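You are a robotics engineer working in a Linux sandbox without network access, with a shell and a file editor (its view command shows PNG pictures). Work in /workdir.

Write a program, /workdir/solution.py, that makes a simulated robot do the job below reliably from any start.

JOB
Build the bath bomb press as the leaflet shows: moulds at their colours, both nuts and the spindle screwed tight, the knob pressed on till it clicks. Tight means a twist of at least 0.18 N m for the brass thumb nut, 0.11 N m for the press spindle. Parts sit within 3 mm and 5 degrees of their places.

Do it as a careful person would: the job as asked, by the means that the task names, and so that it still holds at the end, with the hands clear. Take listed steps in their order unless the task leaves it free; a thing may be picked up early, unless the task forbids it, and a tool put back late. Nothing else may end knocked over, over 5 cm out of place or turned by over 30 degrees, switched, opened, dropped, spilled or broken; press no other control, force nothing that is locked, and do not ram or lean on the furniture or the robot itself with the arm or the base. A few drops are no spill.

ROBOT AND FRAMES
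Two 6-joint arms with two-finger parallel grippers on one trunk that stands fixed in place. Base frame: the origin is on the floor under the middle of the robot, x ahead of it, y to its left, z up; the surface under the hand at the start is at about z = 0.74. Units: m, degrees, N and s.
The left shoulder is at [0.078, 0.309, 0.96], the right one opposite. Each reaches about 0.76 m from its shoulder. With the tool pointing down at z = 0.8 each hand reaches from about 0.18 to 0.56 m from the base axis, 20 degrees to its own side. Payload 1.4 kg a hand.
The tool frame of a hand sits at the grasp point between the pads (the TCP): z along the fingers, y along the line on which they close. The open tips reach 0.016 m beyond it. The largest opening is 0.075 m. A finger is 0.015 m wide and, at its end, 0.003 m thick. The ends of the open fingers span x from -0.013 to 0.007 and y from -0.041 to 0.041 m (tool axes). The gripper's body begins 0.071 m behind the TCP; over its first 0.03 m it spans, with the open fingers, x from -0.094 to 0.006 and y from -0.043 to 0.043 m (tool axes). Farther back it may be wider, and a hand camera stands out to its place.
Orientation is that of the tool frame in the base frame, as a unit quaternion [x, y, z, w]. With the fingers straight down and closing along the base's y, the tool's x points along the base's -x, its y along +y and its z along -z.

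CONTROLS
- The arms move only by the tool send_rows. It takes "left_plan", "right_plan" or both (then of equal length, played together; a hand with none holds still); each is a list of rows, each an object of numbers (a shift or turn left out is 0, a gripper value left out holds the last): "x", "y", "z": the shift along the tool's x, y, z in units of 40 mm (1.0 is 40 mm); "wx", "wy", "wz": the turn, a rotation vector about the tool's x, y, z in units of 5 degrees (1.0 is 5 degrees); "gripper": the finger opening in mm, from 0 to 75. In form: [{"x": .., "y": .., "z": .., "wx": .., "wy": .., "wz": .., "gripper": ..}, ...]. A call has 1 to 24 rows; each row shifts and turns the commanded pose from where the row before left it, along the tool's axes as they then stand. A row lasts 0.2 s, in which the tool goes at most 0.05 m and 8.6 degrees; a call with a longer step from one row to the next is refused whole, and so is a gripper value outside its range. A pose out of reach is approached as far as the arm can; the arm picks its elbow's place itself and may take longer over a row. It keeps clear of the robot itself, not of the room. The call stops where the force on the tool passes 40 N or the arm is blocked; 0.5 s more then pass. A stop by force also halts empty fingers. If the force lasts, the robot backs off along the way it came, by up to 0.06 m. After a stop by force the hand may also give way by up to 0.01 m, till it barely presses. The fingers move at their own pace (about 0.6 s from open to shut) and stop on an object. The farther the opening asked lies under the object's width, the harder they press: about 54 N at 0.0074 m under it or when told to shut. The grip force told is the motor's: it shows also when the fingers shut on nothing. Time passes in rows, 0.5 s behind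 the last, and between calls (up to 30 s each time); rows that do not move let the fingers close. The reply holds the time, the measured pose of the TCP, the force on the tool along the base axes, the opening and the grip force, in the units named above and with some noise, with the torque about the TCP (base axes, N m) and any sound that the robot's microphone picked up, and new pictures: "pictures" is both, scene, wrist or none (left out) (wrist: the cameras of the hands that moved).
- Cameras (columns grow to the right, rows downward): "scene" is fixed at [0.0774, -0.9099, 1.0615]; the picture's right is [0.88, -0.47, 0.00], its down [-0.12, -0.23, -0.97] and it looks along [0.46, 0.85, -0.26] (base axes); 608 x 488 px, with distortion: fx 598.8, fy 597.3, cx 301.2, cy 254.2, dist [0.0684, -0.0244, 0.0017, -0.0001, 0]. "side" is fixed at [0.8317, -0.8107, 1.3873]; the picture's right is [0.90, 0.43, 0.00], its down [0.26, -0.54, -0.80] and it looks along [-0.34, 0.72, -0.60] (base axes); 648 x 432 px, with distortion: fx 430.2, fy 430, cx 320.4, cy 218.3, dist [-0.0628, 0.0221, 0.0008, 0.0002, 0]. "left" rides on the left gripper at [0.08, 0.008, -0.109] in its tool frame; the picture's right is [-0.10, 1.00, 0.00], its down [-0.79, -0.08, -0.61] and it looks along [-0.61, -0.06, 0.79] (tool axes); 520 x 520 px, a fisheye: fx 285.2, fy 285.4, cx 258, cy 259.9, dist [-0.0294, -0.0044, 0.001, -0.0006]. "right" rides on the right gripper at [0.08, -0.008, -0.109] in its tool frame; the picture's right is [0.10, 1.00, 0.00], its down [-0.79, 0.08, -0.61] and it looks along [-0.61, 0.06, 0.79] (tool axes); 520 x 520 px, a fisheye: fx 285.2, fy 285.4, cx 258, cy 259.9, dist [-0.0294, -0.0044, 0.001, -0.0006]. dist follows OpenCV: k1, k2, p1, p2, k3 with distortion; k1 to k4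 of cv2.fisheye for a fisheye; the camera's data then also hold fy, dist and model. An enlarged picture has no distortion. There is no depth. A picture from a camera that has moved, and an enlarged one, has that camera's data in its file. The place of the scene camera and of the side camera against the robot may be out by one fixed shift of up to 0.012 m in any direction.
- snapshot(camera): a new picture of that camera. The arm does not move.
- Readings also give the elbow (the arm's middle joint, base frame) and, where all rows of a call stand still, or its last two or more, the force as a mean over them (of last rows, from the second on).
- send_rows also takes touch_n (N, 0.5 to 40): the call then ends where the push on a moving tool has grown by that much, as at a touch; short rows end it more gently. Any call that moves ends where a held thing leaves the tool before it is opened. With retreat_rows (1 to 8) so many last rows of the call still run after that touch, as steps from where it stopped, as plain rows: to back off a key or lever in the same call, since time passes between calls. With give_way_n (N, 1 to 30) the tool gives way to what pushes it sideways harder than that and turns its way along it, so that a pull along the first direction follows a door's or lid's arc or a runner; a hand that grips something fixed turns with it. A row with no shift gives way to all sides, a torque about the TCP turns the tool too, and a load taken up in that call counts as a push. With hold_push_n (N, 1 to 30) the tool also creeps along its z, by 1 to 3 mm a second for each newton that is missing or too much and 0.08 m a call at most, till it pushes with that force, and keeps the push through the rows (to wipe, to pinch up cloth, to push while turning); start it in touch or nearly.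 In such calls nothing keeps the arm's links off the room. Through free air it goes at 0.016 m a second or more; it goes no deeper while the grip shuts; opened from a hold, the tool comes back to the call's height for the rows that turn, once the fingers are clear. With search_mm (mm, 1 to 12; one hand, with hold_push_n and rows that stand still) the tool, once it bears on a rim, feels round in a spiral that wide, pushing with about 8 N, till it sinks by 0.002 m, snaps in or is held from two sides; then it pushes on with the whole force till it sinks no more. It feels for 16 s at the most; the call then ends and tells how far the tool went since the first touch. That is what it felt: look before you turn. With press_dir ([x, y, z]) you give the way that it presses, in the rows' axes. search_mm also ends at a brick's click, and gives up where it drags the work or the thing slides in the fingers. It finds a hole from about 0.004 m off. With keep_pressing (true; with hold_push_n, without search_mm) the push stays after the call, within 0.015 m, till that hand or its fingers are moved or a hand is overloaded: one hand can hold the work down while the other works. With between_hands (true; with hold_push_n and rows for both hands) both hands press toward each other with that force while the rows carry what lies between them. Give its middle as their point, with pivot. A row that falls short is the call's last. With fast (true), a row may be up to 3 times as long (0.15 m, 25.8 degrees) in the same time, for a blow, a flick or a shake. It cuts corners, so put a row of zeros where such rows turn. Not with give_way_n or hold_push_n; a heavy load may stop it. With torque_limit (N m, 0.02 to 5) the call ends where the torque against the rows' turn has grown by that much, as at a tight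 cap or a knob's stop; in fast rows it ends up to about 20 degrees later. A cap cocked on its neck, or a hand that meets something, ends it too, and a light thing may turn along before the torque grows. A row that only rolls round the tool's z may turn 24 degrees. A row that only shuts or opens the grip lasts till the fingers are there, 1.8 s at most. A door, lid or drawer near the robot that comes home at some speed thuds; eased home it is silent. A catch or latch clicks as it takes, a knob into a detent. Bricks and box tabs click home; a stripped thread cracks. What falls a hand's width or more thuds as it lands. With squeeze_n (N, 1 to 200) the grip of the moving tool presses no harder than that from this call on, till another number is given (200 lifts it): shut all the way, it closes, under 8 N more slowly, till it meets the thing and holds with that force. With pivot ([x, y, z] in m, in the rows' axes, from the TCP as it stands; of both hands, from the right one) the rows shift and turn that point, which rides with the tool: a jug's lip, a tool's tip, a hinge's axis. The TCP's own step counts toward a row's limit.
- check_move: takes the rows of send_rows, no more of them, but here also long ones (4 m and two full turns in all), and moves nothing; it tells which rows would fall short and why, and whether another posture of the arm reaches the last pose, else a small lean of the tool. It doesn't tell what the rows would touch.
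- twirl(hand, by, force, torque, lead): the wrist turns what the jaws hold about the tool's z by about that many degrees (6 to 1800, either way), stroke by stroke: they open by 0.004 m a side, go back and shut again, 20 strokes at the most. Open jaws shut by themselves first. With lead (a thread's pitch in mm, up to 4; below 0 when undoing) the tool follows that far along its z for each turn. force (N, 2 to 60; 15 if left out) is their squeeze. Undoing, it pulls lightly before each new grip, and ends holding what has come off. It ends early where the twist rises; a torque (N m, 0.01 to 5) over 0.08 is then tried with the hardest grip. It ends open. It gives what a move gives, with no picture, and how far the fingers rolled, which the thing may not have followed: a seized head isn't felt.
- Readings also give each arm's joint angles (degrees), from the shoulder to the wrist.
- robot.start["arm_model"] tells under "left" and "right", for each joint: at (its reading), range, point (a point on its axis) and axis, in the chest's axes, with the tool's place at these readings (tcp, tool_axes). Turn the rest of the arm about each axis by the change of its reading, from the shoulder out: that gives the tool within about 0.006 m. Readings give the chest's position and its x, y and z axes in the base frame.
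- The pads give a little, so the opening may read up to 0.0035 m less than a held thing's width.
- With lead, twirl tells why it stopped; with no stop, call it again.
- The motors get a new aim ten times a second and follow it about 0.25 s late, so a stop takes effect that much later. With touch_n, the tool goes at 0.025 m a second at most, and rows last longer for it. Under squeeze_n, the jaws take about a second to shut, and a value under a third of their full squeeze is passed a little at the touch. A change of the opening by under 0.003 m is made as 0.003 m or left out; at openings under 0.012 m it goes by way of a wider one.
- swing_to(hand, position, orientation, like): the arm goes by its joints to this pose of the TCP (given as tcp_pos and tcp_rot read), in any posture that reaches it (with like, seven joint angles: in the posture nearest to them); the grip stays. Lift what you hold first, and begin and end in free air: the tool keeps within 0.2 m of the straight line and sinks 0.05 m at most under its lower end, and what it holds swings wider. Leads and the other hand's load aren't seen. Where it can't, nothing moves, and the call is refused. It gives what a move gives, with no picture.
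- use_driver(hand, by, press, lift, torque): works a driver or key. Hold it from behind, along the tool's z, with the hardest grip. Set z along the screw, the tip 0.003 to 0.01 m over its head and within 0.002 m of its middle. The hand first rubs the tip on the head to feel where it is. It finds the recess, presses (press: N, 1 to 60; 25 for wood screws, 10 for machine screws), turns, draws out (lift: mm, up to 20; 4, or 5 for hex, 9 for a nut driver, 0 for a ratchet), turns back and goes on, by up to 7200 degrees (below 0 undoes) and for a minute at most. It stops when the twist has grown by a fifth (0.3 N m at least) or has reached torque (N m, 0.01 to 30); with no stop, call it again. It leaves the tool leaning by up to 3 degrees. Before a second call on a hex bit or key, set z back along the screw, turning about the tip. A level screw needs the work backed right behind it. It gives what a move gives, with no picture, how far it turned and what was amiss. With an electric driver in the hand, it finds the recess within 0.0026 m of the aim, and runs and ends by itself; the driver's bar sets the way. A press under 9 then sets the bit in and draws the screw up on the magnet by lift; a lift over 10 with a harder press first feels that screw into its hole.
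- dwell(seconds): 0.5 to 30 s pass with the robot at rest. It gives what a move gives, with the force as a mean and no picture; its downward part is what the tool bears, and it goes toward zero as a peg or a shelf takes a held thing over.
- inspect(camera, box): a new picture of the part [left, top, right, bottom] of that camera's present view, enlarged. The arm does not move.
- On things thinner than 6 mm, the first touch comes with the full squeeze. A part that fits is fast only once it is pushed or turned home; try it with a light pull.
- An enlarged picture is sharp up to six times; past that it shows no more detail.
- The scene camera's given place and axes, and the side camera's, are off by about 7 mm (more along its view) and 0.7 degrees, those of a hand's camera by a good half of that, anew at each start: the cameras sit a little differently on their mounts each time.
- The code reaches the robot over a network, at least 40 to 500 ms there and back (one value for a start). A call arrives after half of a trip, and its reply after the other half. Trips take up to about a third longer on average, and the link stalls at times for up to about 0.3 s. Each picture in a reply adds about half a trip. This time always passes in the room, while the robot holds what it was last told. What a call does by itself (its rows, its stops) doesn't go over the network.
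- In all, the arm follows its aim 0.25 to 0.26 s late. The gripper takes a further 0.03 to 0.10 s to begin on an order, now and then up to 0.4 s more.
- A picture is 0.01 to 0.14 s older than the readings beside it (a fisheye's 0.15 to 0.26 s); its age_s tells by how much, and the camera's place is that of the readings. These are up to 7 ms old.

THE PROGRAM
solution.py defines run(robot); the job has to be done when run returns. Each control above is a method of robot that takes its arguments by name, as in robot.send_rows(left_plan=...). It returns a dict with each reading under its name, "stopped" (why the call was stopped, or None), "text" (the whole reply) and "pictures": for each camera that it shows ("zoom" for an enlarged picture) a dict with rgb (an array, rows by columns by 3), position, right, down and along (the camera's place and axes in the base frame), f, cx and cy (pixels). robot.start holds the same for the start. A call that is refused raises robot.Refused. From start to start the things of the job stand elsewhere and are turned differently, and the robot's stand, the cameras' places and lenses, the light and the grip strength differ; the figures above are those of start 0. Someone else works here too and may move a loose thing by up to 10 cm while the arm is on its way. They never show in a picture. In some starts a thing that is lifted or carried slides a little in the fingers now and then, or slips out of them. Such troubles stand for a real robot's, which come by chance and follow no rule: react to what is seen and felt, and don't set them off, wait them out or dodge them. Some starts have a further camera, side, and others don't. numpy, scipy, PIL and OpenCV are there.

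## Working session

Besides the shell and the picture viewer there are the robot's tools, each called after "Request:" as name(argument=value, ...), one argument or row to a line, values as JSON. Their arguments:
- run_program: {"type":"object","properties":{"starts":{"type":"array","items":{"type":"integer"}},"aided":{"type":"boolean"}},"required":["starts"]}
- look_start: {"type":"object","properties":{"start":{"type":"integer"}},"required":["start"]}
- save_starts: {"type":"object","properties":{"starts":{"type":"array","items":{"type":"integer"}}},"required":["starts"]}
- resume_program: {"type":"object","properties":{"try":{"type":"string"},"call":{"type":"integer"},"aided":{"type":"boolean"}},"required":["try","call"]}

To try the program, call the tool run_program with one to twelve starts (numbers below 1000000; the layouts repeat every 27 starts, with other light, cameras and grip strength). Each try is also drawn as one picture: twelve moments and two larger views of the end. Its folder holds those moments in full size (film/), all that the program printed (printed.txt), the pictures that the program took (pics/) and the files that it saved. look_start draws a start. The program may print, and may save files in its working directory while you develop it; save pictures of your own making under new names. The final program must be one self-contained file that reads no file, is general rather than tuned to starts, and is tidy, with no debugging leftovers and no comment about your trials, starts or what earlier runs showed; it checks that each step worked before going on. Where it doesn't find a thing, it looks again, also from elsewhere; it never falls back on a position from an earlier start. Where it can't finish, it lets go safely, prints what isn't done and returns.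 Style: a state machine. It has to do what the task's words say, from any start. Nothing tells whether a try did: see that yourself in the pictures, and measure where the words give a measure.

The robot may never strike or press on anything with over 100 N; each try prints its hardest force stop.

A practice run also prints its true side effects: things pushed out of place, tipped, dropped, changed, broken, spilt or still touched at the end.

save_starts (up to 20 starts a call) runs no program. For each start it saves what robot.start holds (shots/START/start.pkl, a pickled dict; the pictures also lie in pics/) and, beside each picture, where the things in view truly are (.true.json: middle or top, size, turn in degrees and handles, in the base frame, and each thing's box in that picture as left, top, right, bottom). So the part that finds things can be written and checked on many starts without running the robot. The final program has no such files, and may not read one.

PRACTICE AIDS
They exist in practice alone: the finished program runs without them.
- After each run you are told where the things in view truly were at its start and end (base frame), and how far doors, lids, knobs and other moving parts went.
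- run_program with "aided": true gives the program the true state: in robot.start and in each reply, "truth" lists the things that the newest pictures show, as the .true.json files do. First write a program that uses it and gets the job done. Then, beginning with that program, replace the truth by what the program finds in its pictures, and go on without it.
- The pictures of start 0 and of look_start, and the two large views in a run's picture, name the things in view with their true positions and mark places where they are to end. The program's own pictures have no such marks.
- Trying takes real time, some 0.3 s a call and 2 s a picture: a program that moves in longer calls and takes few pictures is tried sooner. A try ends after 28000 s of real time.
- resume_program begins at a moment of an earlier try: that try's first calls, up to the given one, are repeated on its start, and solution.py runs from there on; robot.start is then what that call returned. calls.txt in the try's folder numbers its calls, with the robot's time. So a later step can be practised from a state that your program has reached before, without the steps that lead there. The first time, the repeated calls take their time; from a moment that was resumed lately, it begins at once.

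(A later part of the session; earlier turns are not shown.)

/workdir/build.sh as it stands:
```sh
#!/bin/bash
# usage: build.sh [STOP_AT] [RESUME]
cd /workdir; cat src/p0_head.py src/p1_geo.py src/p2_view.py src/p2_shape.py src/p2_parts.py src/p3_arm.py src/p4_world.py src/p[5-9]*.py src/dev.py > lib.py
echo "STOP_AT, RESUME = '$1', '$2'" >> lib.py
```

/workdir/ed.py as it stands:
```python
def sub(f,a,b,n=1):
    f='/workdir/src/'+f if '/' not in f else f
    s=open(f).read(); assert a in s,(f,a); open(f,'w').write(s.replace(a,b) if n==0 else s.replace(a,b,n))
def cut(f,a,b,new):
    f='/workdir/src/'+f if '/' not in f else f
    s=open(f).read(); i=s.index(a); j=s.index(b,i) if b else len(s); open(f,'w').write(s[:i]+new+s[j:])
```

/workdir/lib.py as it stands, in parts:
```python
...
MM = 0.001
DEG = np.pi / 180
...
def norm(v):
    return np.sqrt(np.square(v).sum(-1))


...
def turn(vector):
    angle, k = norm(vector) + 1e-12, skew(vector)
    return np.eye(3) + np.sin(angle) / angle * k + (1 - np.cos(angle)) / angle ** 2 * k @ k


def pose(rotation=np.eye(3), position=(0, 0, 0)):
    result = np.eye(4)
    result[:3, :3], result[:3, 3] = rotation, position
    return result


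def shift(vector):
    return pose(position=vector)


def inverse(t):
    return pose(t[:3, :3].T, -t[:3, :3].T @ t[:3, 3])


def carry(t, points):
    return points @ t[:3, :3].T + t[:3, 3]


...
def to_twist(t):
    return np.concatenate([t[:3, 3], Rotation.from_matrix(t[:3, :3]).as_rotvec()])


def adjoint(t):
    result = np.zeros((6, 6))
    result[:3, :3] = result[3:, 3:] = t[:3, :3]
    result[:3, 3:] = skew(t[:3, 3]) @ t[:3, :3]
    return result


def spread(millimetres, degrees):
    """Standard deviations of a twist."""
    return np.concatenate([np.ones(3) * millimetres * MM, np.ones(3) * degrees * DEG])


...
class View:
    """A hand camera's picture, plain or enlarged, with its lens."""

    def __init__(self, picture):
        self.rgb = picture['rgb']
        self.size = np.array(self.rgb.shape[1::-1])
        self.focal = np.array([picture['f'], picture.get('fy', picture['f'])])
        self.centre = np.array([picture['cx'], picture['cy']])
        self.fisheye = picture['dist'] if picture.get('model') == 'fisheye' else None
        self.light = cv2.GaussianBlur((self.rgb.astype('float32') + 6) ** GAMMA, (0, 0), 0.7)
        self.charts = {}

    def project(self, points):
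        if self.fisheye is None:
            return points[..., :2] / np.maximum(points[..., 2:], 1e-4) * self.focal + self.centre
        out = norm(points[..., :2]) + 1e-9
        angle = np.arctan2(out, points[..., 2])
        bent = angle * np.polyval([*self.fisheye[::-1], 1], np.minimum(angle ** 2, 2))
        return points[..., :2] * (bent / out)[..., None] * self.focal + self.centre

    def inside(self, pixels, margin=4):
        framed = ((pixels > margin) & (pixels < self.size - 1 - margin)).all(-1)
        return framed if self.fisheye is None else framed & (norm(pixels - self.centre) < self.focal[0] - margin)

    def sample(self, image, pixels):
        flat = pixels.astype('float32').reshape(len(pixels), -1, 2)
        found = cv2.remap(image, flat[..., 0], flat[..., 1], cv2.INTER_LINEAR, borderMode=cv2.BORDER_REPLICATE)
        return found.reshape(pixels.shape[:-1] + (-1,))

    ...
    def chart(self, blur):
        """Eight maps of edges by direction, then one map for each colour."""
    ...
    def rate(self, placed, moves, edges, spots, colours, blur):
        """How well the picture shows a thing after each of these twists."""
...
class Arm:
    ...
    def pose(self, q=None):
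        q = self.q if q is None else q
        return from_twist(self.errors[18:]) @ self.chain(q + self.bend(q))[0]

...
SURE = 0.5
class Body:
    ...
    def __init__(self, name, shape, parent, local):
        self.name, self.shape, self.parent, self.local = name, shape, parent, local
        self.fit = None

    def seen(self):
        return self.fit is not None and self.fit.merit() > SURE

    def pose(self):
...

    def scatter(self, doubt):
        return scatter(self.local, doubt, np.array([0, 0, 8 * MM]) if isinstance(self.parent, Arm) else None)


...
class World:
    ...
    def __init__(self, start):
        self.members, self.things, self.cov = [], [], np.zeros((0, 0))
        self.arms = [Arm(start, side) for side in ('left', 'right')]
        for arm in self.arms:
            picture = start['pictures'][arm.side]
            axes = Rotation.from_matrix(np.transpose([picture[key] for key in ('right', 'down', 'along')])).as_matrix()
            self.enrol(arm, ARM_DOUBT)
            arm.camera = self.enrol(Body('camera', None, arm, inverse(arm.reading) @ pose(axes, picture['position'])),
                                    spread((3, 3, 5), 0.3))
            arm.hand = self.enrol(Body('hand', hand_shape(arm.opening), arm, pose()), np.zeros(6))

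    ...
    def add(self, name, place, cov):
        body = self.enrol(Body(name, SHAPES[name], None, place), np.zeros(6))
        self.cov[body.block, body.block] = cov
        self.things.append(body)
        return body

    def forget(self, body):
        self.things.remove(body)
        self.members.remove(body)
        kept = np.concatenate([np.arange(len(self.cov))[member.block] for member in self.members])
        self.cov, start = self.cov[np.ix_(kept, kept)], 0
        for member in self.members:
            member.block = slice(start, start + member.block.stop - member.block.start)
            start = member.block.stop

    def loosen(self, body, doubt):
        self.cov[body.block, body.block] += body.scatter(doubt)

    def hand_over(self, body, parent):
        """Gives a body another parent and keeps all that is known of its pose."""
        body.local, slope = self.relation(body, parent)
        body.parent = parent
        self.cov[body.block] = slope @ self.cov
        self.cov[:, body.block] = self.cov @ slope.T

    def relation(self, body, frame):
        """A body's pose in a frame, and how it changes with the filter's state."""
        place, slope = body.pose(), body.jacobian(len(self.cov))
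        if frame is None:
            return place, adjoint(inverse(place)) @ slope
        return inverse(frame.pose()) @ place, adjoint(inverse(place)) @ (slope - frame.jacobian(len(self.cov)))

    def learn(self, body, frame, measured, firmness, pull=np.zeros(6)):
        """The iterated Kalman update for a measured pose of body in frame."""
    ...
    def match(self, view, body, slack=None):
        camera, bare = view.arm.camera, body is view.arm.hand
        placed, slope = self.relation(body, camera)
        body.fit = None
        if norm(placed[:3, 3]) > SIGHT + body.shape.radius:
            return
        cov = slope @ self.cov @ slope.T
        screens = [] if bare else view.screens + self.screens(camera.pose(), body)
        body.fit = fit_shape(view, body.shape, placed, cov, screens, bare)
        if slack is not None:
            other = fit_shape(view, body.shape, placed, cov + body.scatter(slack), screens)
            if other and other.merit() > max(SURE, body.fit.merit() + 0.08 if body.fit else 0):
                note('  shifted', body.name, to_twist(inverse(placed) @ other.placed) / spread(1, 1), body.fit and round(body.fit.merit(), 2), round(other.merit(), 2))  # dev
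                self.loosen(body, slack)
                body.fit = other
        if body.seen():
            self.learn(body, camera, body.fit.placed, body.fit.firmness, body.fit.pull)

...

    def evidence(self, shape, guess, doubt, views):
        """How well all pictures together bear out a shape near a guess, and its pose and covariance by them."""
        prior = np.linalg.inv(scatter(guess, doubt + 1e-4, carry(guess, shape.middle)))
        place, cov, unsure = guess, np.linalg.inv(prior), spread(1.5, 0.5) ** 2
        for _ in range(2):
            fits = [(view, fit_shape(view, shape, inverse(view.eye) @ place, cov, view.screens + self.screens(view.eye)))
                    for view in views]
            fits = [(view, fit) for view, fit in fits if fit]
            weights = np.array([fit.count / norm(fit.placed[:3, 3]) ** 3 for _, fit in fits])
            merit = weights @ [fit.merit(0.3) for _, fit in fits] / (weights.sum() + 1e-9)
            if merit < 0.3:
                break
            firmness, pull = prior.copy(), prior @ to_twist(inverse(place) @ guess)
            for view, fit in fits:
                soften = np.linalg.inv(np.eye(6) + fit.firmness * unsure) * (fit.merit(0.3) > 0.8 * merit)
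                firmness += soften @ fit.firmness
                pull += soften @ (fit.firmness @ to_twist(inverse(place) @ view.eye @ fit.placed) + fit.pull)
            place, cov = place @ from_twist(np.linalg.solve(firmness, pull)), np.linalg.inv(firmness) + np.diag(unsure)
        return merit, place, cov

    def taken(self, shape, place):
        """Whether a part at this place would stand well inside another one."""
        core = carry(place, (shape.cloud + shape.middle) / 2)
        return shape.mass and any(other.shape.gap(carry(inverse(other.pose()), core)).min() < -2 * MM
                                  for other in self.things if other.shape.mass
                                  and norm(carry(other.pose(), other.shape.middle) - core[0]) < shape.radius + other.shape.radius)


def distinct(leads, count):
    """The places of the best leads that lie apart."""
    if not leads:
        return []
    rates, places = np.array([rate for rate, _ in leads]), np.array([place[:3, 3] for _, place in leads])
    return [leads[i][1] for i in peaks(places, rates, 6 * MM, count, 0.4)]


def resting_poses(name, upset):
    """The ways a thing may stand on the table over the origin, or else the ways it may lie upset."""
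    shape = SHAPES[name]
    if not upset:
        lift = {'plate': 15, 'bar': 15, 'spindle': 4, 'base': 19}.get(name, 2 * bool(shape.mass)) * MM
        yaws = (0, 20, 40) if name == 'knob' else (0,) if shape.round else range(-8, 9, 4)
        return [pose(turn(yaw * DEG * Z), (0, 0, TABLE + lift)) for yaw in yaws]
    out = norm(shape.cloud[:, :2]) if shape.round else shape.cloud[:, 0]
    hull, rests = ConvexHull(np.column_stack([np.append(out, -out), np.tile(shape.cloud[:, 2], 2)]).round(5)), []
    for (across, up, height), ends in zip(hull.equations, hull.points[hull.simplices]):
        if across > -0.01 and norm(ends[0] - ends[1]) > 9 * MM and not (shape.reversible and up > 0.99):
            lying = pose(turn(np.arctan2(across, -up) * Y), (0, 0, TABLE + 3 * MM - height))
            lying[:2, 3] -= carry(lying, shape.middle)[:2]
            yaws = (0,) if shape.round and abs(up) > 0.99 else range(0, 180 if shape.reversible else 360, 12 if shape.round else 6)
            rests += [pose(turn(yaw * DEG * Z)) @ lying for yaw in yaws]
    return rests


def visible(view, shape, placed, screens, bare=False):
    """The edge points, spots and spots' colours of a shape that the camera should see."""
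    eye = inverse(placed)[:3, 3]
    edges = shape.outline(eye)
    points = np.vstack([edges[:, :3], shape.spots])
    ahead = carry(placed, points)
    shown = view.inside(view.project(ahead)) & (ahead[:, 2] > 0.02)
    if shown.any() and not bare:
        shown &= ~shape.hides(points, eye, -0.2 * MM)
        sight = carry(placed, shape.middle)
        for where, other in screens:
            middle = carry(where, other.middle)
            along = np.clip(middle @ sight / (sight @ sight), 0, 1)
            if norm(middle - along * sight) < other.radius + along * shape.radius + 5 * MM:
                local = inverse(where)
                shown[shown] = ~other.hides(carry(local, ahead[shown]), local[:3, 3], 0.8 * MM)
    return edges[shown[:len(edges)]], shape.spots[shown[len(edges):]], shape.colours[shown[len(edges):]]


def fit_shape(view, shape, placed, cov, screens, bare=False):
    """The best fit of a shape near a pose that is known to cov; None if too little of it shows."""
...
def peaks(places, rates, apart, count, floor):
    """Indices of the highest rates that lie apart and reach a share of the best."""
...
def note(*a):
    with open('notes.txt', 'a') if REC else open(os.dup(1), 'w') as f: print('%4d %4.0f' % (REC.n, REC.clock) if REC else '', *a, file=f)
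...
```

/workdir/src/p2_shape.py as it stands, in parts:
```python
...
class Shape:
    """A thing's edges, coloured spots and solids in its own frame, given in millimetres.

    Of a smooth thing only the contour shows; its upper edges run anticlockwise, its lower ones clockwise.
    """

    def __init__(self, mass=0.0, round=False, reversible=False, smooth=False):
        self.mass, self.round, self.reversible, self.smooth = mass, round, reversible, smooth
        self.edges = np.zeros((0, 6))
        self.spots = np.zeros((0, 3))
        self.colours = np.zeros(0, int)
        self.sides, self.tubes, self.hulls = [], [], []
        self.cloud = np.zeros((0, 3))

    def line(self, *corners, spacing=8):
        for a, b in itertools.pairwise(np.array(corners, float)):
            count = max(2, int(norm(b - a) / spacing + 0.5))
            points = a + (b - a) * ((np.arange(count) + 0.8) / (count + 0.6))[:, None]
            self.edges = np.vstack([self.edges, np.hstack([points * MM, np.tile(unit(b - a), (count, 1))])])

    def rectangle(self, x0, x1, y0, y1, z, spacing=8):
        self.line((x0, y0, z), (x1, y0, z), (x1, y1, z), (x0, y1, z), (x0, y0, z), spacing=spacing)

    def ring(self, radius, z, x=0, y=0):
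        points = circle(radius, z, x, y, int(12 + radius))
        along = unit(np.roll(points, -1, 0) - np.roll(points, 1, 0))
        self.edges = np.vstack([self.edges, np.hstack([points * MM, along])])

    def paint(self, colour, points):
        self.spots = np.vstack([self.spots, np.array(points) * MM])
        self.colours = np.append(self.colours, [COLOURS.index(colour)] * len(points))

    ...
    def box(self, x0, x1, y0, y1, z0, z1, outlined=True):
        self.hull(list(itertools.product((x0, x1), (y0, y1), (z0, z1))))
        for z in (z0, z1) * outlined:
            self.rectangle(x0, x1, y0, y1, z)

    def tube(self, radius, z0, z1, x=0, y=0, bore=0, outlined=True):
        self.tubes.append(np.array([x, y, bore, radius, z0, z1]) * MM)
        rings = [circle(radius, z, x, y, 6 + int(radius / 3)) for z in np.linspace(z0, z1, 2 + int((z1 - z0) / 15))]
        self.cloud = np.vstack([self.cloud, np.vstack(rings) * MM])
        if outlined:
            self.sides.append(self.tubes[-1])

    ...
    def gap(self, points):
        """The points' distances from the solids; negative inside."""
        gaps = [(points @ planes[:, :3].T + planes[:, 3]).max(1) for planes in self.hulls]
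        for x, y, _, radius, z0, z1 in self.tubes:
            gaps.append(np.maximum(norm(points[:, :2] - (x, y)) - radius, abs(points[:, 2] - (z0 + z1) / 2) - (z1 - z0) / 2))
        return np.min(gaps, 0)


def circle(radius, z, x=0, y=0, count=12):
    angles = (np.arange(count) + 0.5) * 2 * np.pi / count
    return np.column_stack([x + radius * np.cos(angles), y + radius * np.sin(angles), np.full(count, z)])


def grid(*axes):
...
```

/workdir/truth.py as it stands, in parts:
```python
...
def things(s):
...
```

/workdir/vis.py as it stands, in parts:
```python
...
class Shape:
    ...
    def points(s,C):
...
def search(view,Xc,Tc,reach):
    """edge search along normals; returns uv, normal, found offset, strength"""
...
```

View /workdir/start0/pics/000_scene.png

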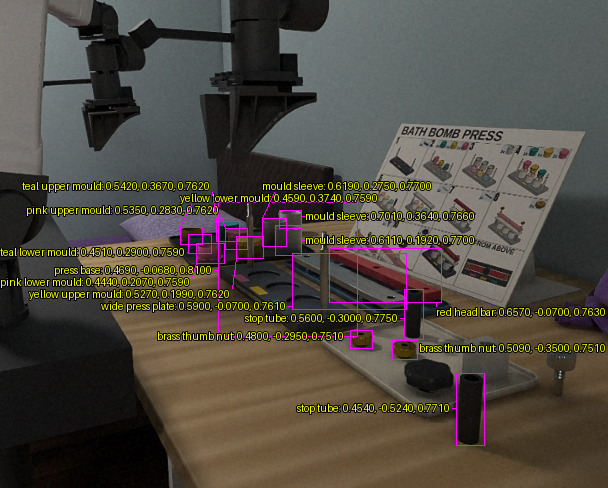

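```bash
cd /workdir; mkdir -p bak; cp -r src bak/src_v1; cat > src/p2_parts.py <<'EOF'


# ---------------------------------------------------------------- the kit

TABLE = 0.740
POCKETS = {'teal': -78, 'yellow': 0, 'pink': 78}
POST = 137.0


def base_shape():
    shape = Shape(0.35, deck=0)
    shape.box(-53.3, 42.7, -160, 160, -16.6, 0)
    for colour, y in POCKETS.items():
        shape.ring(28.3, 0, y=y)
        shape.rectangle(-50.3, -34.3, y - 22, y + 22, 0)
        shape.paint(colour, grid((-46.3, -38.3), (y - 15, y - 5, y + 5, y + 15), [0]))
    for y in (-POST, POST):
        shape.tube(5.9, 0, 97.4, y=y)
        shape.tube(3.9, 97.4, 120, y=y)
        shape.ring(5.9, 97.4, y=y)
        shape.ring(3.4, 120, y=y)
    return shape


def lower_shape(colour):
    shape = Shape(0.04, round=True)
    shape.tube(27, 0, 5, outlined=False)
    shape.tube(21.9, 5, 30)
    shape.rings((27, 0), (27, 5), (21.9, 30))
    shape.band(colour, (16, 30), (23.9, 5), (22, 18), (20, 0))
    return shape


def upper_shape(colour):
    shape = Shape(0.05, round=True)
    shape.tube(21.9, 0, 25.8)
    shape.tube(27, 25.8, 35.3)
    shape.rings((21.9, 0), (27, 25.8), (27, 35.3))
    shape.band(colour, (23, 35.3), (22.9, 10), (16, 0))
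    return shape


def pipe_shape(colour, radius, bore, height):
    shape = Shape(0.03, round=True, reversible=True)
    shape.tube(radius, 0, height, bore=bore)
    shape.rings((radius, 0), (radius, height), (bore, height), (bore, -0.1))
    shape.band(colour, ((radius + bore) / 2, height), (radius + 0.1, 0.4 * height), (radius + 0.1, 0.8 * height))
    return shape


def nut_shape():
    shape = Shape(0.06, round=True)
    shape.tube(9, 0, 5.3, outlined=False)
    shape.tube(14.5, 5.3, 14)
    shape.tube(14.2, 14, 15, outlined=False)
    shape.rings((14.5, 5.3), (14.2, 15), (4.2, 15), (9, 0), (4.2, 0))
    shape.band('brass', (10, 15), (14.6, 10), (11.7, 5.3))
    return shape


def slab_shape(colour, half, height, holes):
    shape = Shape(0.36, reversible=True, deck=height)
    shape.box(-half, half, -155, 155, 0, height)
    along = (-149, -110, -70, -25, 25, 70, 110, 149)
    for z, (y, radius) in itertools.product((0, height), holes):
        shape.ring(radius, z, y=y)
    shape.paint(colour, grid((-0.6 * half, 0.6 * half), along, (0, height)))
    shape.paint(colour, grid((-half, half), along, [height / 2]))
    return shape


def spindle_shape():
    shape = Shape(0.1, round=True)
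    shape.tube(4.6, 0, 23)
    shape.tube(5.6, 23, 35, outlined=False)
    shape.tube(14, 35, 51)
    shape.tube(4, 51, 61)
    shape.rings((4.6, 0), (14, 35), (14, 51), (4, 61))
    shape.band('steel', (9, 51), (14.1, 43))
    return shape


def knob_shape():
    shape = Shape(0.03, round=True, smooth=True)
    shape.tube(12, 0, 10.5)
    shape.tube(23.4, 10.5, 24, outlined=False)
    angles = np.linspace(0, 2 * np.pi, 37)
    lobes = 25.75 + 1.85 * np.cos(6 * angles)
    for z, way in (23, 1), (11.5, -1):
        shape.line(*np.column_stack([lobes * np.cos(angles), way * lobes * np.sin(angles), np.full(37, z)]))
    shape.line(*circle(12, 0)[np.arange(12, -1, -1) % 12])
    shape.band('black', (17, 24), (19, 10.5), (23.9, 17))
    return shape


def tray_shape(colour, x, y, deck=None):
    shape = Shape(deck=deck)
    shape.box(-x, x, -y, y, 0, 3.5, outlined=False)
    for side in (1, -1):
        shape.box(side * x, side * (x - 2.7), -y, y, 0, 10, outlined=False)
        shape.box(-x, x, side * y, side * (y - 2.7), 0, 10, outlined=False)
        for inset, z in (0, 0.3), (0, 10), (2.7, 10):
            shape.line((side * (x - inset), 14 - y, z), (side * (x - inset), y - 14, z), spacing=14)
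            shape.line((14 - x, side * (y - inset), z), (x - 14, side * (y - inset), z), spacing=14)
    shape.paint(colour, grid(np.linspace(10 - x, x - 10, 4), np.linspace(10 - y, y - 10, 6), [4]))
    return shape


def cream_tray_shape():
    shape = tray_shape('cream', 85.5, 110.3)
    shape.box(21.6, 57.6, -83, -47, 4, 43.5)
    shape.ring(6.5, 43.5, 39.6, -65)
    for y in (10, 70):
        shape.tube(4, 4, 19.4, 39, y)
        shape.ring(4, 19.4, 39, y)
    return shape


def blue_tray_shape():
    shape = tray_shape('blue', 59.5, 172.7, deck=15)
    for y in (-90, 90):
        shape.box(-55.5, 55.5, y - 4, y + 4, 4, 15.5, outlined=False)
        shape.rectangle(-55.5, 55.5, y - 4, y + 4, 16)
    return shape


@lru_cache(200)
def hand_shape(opening, with_camera=True):
    shape = Shape()
    for side in (1, -1):
        def finger(*corners):
            return (np.array(corners) + (0, opening / MM / 2, 0)) * (1, side, 1)
        shape.line(*finger((7.06, 2.62, 14.82), (7.07, 7.39, -12.33), (7.2, 20.79, -44.88)), spacing=3)
        shape.line(*finger((6.02, 0.02, 15.44), (-6.44, -0.42, 13.21), (-53.08, 1.99, -40.99)), spacing=6)
        waist = [(7, 0, -12), (7, 7.4, -12), (-29, 0, -12), (-29, 7.4, -12)]
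        shape.hull(finger(*grid([7], (0, 3), [15.5]), *grid([-7], (0, 3), [13.2]), *waist))
        shape.hull(finger(*grid((7, -60), (0, 21), [-45]), *grid((7, -80), (0, 26), [-60]), *waist))
    shape.box(-94, 7, -63, 63, -71, -58, outlined=False)
    shape.box(-94, 7, -46, 46, -105, -71, outlined=False)
    shape.tube(36, -240, -105, x=-44, outlined=False)
    if with_camera:
        shape.box(69, 107, -23, 23, -139, -100, outlined=False)
        shape.box(-15, 69, -14, 14, -127, -113, outlined=False)
    return shape


SHAPES = {'black tray': tray_shape('black', 129.5, 129.5), 'cream tray': cream_tray_shape(),
          'blue tray': blue_tray_shape(), 'base': base_shape(),
          **{colour + ' lower mould': lower_shape(colour) for colour in POCKETS},
          **{colour + ' upper mould': upper_shape(colour) for colour in POCKETS},
          'sleeve': pipe_shape('white', 27.4, 23.9, 52), 'tube': pipe_shape('black', 10.5, 6.6, 63),
          'plate': slab_shape('steel', 22, 10, [(-POST, 6.7), (POST, 6.7)]),
          'bar': slab_shape('red', 15, 14, [(-POST, 4.6), (0, 6.3), (POST, 4.6)]),
          'nut': nut_shape(), 'spindle': spindle_shape(), 'knob': knob_shape()}


@lru_cache
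def stances(name):
    """The ways a part may rest with its middle over the origin, upright first, each with its two feet along x."""
    shape, found = SHAPES[name], []
    out = norm(shape.cloud[:, :2]) if shape.round else shape.cloud[:, 0]
    hull = ConvexHull(np.column_stack([np.append(out, -out), np.tile(shape.cloud[:, 2], 2)]).round(5))
    for (across, up, height), ends in zip(hull.equations, hull.points[hull.simplices]):
        rest = pose(turn(np.arctan2(across, -up) * Y), (0, 0, -height))
        rest[:2, 3] -= carry(rest, shape.middle)[:2]
        feet = np.sort(carry(rest, np.insert(ends, 1, 0, axis=1))[:, 0])
        mirrored = across < -0.01 or shape.reversible and up > 0.99
        if feet[1] - feet[0] > 7.9 * MM and max(feet[0], -feet[1]) < 5 * MM and not mirrored:
            found.append((rest, feet))
    return sorted(found, key=lambda stance: -stance[0][2, 2])


def resting_poses(name, upset):
    """The poses over the origin in which to look for a thing: as it is laid out, or any way at all."""
    shape = SHAPES[name]
    spins = [yawed(angle * DEG) for angle in ((0, 20, 40) if shape.smooth else (0,))]
    if not upset:
        lift = {'plate': 15, 'bar': 15, 'spindle': 4}.get(name, 2 * bool(shape.mass)) * MM
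        return [shift(lift * Z) @ spin for spin in (spins if shape.round else map(yawed, np.arange(-8, 9, 4) * DEG))]
    yaws = np.arange(0, 180 if shape.reversible else 360, 12 if shape.round else 4) * DEG
    return [shift(2 * MM * Z) @ yawed(yaw) @ rest @ spin for rest, _ in stances(name) for spin in spins
            for yaw in ((0,) if shape.round and abs(rest[2, 2]) > 0.99 else yaws)]
EOF
cat > e8.py <<'EOF'
from ed import *
sub('p1_geo.py','def inverse(t):','''def yawed(angle):
    return pose(turn(angle * Z))


def inverse(t):''')
sub('p2_shape.py','''    Of a smooth thing only the contour shows; its upper edges run anticlockwise, its lower ones clockwise.
    """

    def __init__(self, mass=0.0, round=False, reversible=False, smooth=False):
        self.mass, self.round, self.reversible, self.smooth = mass, round, reversible, smooth
''','''    Of a smooth thing only the contour shows; its upper edges run anticlockwise, its lower ones clockwise.
    A deck is the height at which other things may come to lie on it.
    """

    def __init__(self, mass=0.0, round=False, reversible=False, smooth=False, deck=None):
        self.mass, self.round, self.reversible, self.smooth, self.deck = mass, round, reversible, smooth, deck
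''')
sub('p2_shape.py','''    def paint(self, colour, points):''','''    def rings(self, *circles):
        for radius, z in circles:
            self.ring(radius, z)

    def band(self, colour, *circles):
        self.paint(colour, np.vstack([circle(radius, z) for radius, z in circles]))

    def paint(self, colour, points):''')
cut('p4_world.py','def resting_poses','def visible','')
sub('p4_world.py','''        self.members, self.things, self.cov = [], [], np.zeros((0, 0))
''','''        self.members, self.things, self.refuted, self.cov = [], [], [], np.zeros((0, 0))
''')
sub('p4_world.py','''    def forget(self, body):
        self.things.remove(body)
''','''    def forget(self, body):
        if not body.confirmed:
            self.refuted.append((body.name, body.pose()))
        self.things.remove(body)
''')
sub('p4_world.py','''        self.fit = None

    def seen(self):
        return self.fit is not None and self.fit.merit() > SURE
''','''        self.fit, self.confirmed = None, False

    def seen(self):
        return self.fit is not None and self.fit.merit() > SURE
''')
sub('p4_world.py','''    def hand_over(self, body, parent):''','''    def reframe(self, body, symmetry):
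        """Describes a body in another frame in which it looks the same."""
        slope, body.local = adjoint(inverse(symmetry)), body.local @ symmetry
        self.cov[body.block] = slope @ self.cov[body.block]
        self.cov[:, body.block] = self.cov[:, body.block] @ slope.T

    def hand_over(self, body, parent):''')
cut('p4_world.py','        if slack is not None:','    def evidence(','''        for times, least in ((1, SURE), (3, 0.62)) if slack is not None else ():
            other = fit_shape(view, body.shape, placed, cov + body.scatter(times * slack), screens)
            if other and other.merit() > max(least, body.fit.merit() + 0.08 if body.fit else 0):
                note('  shifted', body.name, to_twist(inverse(placed) @ other.placed) / spread(1, 1), body.fit and round(body.fit.merit(), 2), round(other.merit(), 2))  # dev
                self.loosen(body, times * slack)
                body.fit = other
            if body.fit is None or body.seen():
                break
        if body.seen():
            self.learn(body, camera, body.fit.placed, body.fit.firmness, body.fit.pull)
            body.confirmed |= body.fit.merit() > 0.65 and norm(placed[:3, 3]) < 0.2

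    def screens(self, camera, but=None):
        return [(inverse(camera) @ thing.pose(), thing.shape) for thing in self.things if thing is not but]

    def locate(self, body, view):
        """Tries rough guesses round a strayed body's last place; takes it back among the things if one fits."""
        last, doubt, best = body.local, spread((20, 40, 0.1), (0.05, 0.05, 5)), (0.55, None)
        guesses = grid((0, -0.08, 0.08), (0, -0.11, 0.11), np.array([0, -15, 15, -30, 30]) * DEG)
        for x, y, yaw in sorted(guesses, key=lambda guess: norm(guess * (1, 1, 0.25))):
            for flip in (0, np.pi):
                body.local = shift((x, y, 0)) @ last @ yawed(yaw + flip)
                placed, slope = self.relation(body, view.arm.camera)
                fit = fit_shape(view, body.shape, placed, slope @ self.cov @ slope.T + body.scatter(doubt), view.screens)
                if fit and fit.count > 100 and fit.merit(0.2) > best[0]:
                    best = fit.merit(0.2), body.local
            if best[1] is not None:
                body.local = best[1]
                self.loosen(body, doubt)
                self.things.append(body)
                return self.match(view, body)
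        body.local = last

    def find(self, names, views, guesses=None, least=0.52):
        """Searches the pictures for things and adds those found.

        Given guesses, it tries them first, and also looks for things that lie upset or on other things.
        """
        for view in views:
            view.eye = view.arm.pose(view.q) @ view.arm.camera.local
        wanted, claims = list(names), []

        def accept(merit, name, place, cov, guessed):
            if name in wanted and (guessed or not self.taken(SHAPES[name], place)):
                note('  found', name, round(merit, 2), place[:3, 3] / MM, place[:3, 2])  # dev
                self.add(name, place, cov)
                wanted.remove(name)

        for name in dict.fromkeys(names):
            for place, guessed in self.leads(name, names.count(name), views, guesses):
                if guessed or not self.taken(SHAPES[name], place):
                    merit, place, cov = self.claim(name, place, views, guesses is not None)
                    claims.append((merit, name, place, cov, guessed))
                    if merit > (0.7 if guesses is None else 0.78):
                        accept(*claims.pop())
                if name not in wanted:
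                    break
        for claim in sorted(claims, key=lambda claim: -claim[0]):
            if claim[0] > least:
                accept(*claim)

    def leads(self, name, count, views, guesses):
        """Places worth a closer fit, each with whether it is one of the guesses."""
        shape, tiles = SHAPES[name], grid(np.arange(0.22, 0.77, 0.06), np.arange(-0.69, 0.52, 0.06), [TABLE])
        yield from ((guess, True) for guess in guesses or ())
        if guesses is not None:
            for thing in self.things:
                if thing.shape.deck is not None and thing.pose()[2, 2] > 0.99:
                    deck = tiles[:len(tiles)] * (1, 1, 0) + (thing.pose()[2, 3] + thing.shape.deck * MM) * Z
                    tiles = np.vstack([tiles, np.unique(deck[thing.shape.gap(carry(inverse(thing.pose()), deck)) < 30 * MM], axis=0)])
        rests, leads = resting_poses(name, guesses is not None), []
        for view in views:
            near = norm(tiles - view.eye[:3, 3]) < 0.42 if view.focus is None else norm((tiles - view.focus)[:, :2]) < 0.16
            leads += self.sweep(view, shape, rests, tiles[near], count + 2 + 5 * (guesses is not None))
        yield from ((place, False) for place in distinct(leads, 20))

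    def sweep(self, view, shape, rests, tiles, count):
        """The likeliest places of a shape on some tiles by one picture, with their rates."""
        leads, screens = [], view.screens + self.screens(view.eye)
        steps = grid(*[np.arange(-28, 29, 4) * MM] * 2, [0])
        tint, camera = view.chart(2)[8 + shape.colours[0]], inverse(view.eye)
        for tile, rest in itertools.product(tiles, rests):
            placed = camera @ shift(tile) @ rest
            moves = np.hstack([steps @ rest[:3, :3], 0 * steps])
            pixels = view.project(carry(placed, shape.spots[::5] + moves[::2, None, :3]))
            if (view.sample(tint, pixels)[..., 0] * view.inside(pixels)).mean(1).max() < 0.25:
                continue
            edges, spots, colours = visible(view, shape, placed, screens)
            if len(edges) >= 0.22 * len(shape.edges) and len(spots) >= 4:
                rates = view.rate(placed, moves, edges[::1 + len(edges) // 90], spots, colours, 2)
                leads += [(rates[i], shift(tile + steps[i]) @ rest) for i in peaks(steps, rates, 10 * MM, 2, 0.8)]
        free = (lead for lead in sorted(leads, key=lambda lead: -lead[0]) if not self.taken(shape, lead[1]))
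        leads = list(itertools.islice(free, 12 * count))
        return [(max(rate for rate, other in leads if other is place), place) for place in distinct(leads, count)]

    def claim(self, name, guess, views, upset):
        """The merit, pose and covariance of a thing near a guess; a part may also lean on something."""
        shape = SHAPES[name]
        merit, place, cov = self.evidence(shape, guess, spread(3, (0.5, 0.5, 5 * (upset or not shape.round))), views)
        if shape.mass and 0.3 < merit < 0.78:
            leaning = self.evidence(shape, guess, spread((4, 4, 5), 8 if shape.round else 4), views)
            if leaning[0] > merit + 0.04 and carry(leaning[1], shape.cloud)[:, 2].min() > TABLE - 5 * MM:
                merit, place, cov = leaning
        strikes = sum(other == name and alike(place, old) for other, old in self.refuted)
        return merit - 0.08 * strikes, place, cov

''')
cut('p4_world.py','def distinct(','def visible','''def alike(place, other):
    return norm(place[:3, 3] - other[:3, 3]) < 8 * MM and place[:3, 2] @ other[:3, 2] > 0.95


def distinct(leads, count):
    """The places of the best leads that differ."""
    if not leads:
        return []
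    rates = np.array([rate for rate, _ in leads])
    places = np.array([np.append(place[:3, 3], 15 * MM * place[:3, 2]) for _, place in leads])
    return [leads[i][1] for i in peaks(places, rates, 6 * MM, count, 0.4)]


''')
sub('p2_view.py','''    """A hand camera's picture, plain or enlarged, with its lens."""

    def __init__(self, picture):
        self.rgb = picture['rgb']''','''    """A hand camera's picture with its lens; focus is the place that it was taken to search."""

    def __init__(self, picture):
        self.rgb, self.focus = picture['rgb'], None''')
sub('p2_view.py',"        self.fisheye = picture['dist'] if picture.get('model') == 'fisheye' else None\n","        self.bends = [*picture['dist'][::-1], 1]\n")
sub('p2_view.py',"picture.get('fy', picture['f'])","picture['fy']")
sub('p2_view.py','''        if self.fisheye is None:
            return points[..., :2] / np.maximum(points[..., 2:], 1e-4) * self.focal + self.centre
''','')
sub('p2_view.py','np.polyval([*self.fisheye[::-1], 1], ','np.polyval(self.bends, ')
sub('p2_view.py','return framed if self.fisheye is None else framed &','return framed &')
sub('p4_world.py','''            for thing in self.things:
                if thing.shape.deck is not None and thing.pose()[2, 2] > 0.99:
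                    deck = tiles[:len(tiles)] * (1, 1, 0) + (thing.pose()[2, 3] + thing.shape.deck * MM) * Z
                    tiles = np.vstack([tiles, np.unique(deck[thing.shape.gap(carry(inverse(thing.pose()), deck)) < 30 * MM], axis=0)])
''','''            tiles = np.vstack([tiles, *(thing.deck(tiles) for thing in self.things if thing.shape.deck is not None)])
''')
sub('p4_world.py','''    def scatter(self, doubt):''','''    def deck(self, tiles):
        """The tiles that lie over this body, at the height of its deck."""
        tiles = tiles * (1, 1, 0) + (self.pose()[2, 3] + self.shape.deck * MM) * Z
        return tiles[self.shape.gap(carry(inverse(self.pose()), tiles)) < 30 * MM]

    def scatter(self, doubt):''')
EOF
python e8.py; ./build.sh; python - <<'EOF'
from lib import *
for n in ('pink lower mould','pink upper mould','sleeve','tube','nut','plate','bar','spindle','knob'):
    print(n,[(round(np.degrees(np.arccos(r[2,2].clip(-1,1)))),(f*1000).round(1).tolist()) for r,f in stances(n)],len(resting_poses(n,True)),len(SHAPES[n].edges))
EOF
```

```text
pink lower mould [(0, [-26.7, 27.3]), (102, [-15.3, 10.3]), (180, [-22.2, 21.6])] 32 111
pink upper mould [(0, [-21.6, 22.2]), (79, [-13.0, 13.3]), (180, [-27.3, 26.7])] 32 111
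sleeve [(0, [-27.1, 27.7]), (90, [-26.0, 26.0])] 16 148
tube [(0, [-10.2, 10.8]), (90, [-31.5, 31.5])] 16 80
nut [(0, [-9.0, 9.0]), (90, [-2.2, 6.5]), (180, [-14.2, 14.2])] 32 105
plate [(0, [-22.0, 22.0]), (90, [-5.0, 5.0])] 90 252
bar [(0, [-15.0, 15.0]), (90, [-7.0, 7.0])] 90 272
spindle [(0, [-4.6, 4.6]), (75, [-28.3, 8.0]), (90, [4.5, 20.5]), (135, [4.6, 18.7]), (180, [-4.0, 4.0])] 92 84
knob [(0, [-11.7, 12.3]), (43, [0.9, 16.4]), (90, [-1.5, 12.0]), (180, [-23.7, 23.1])] 186 168
```

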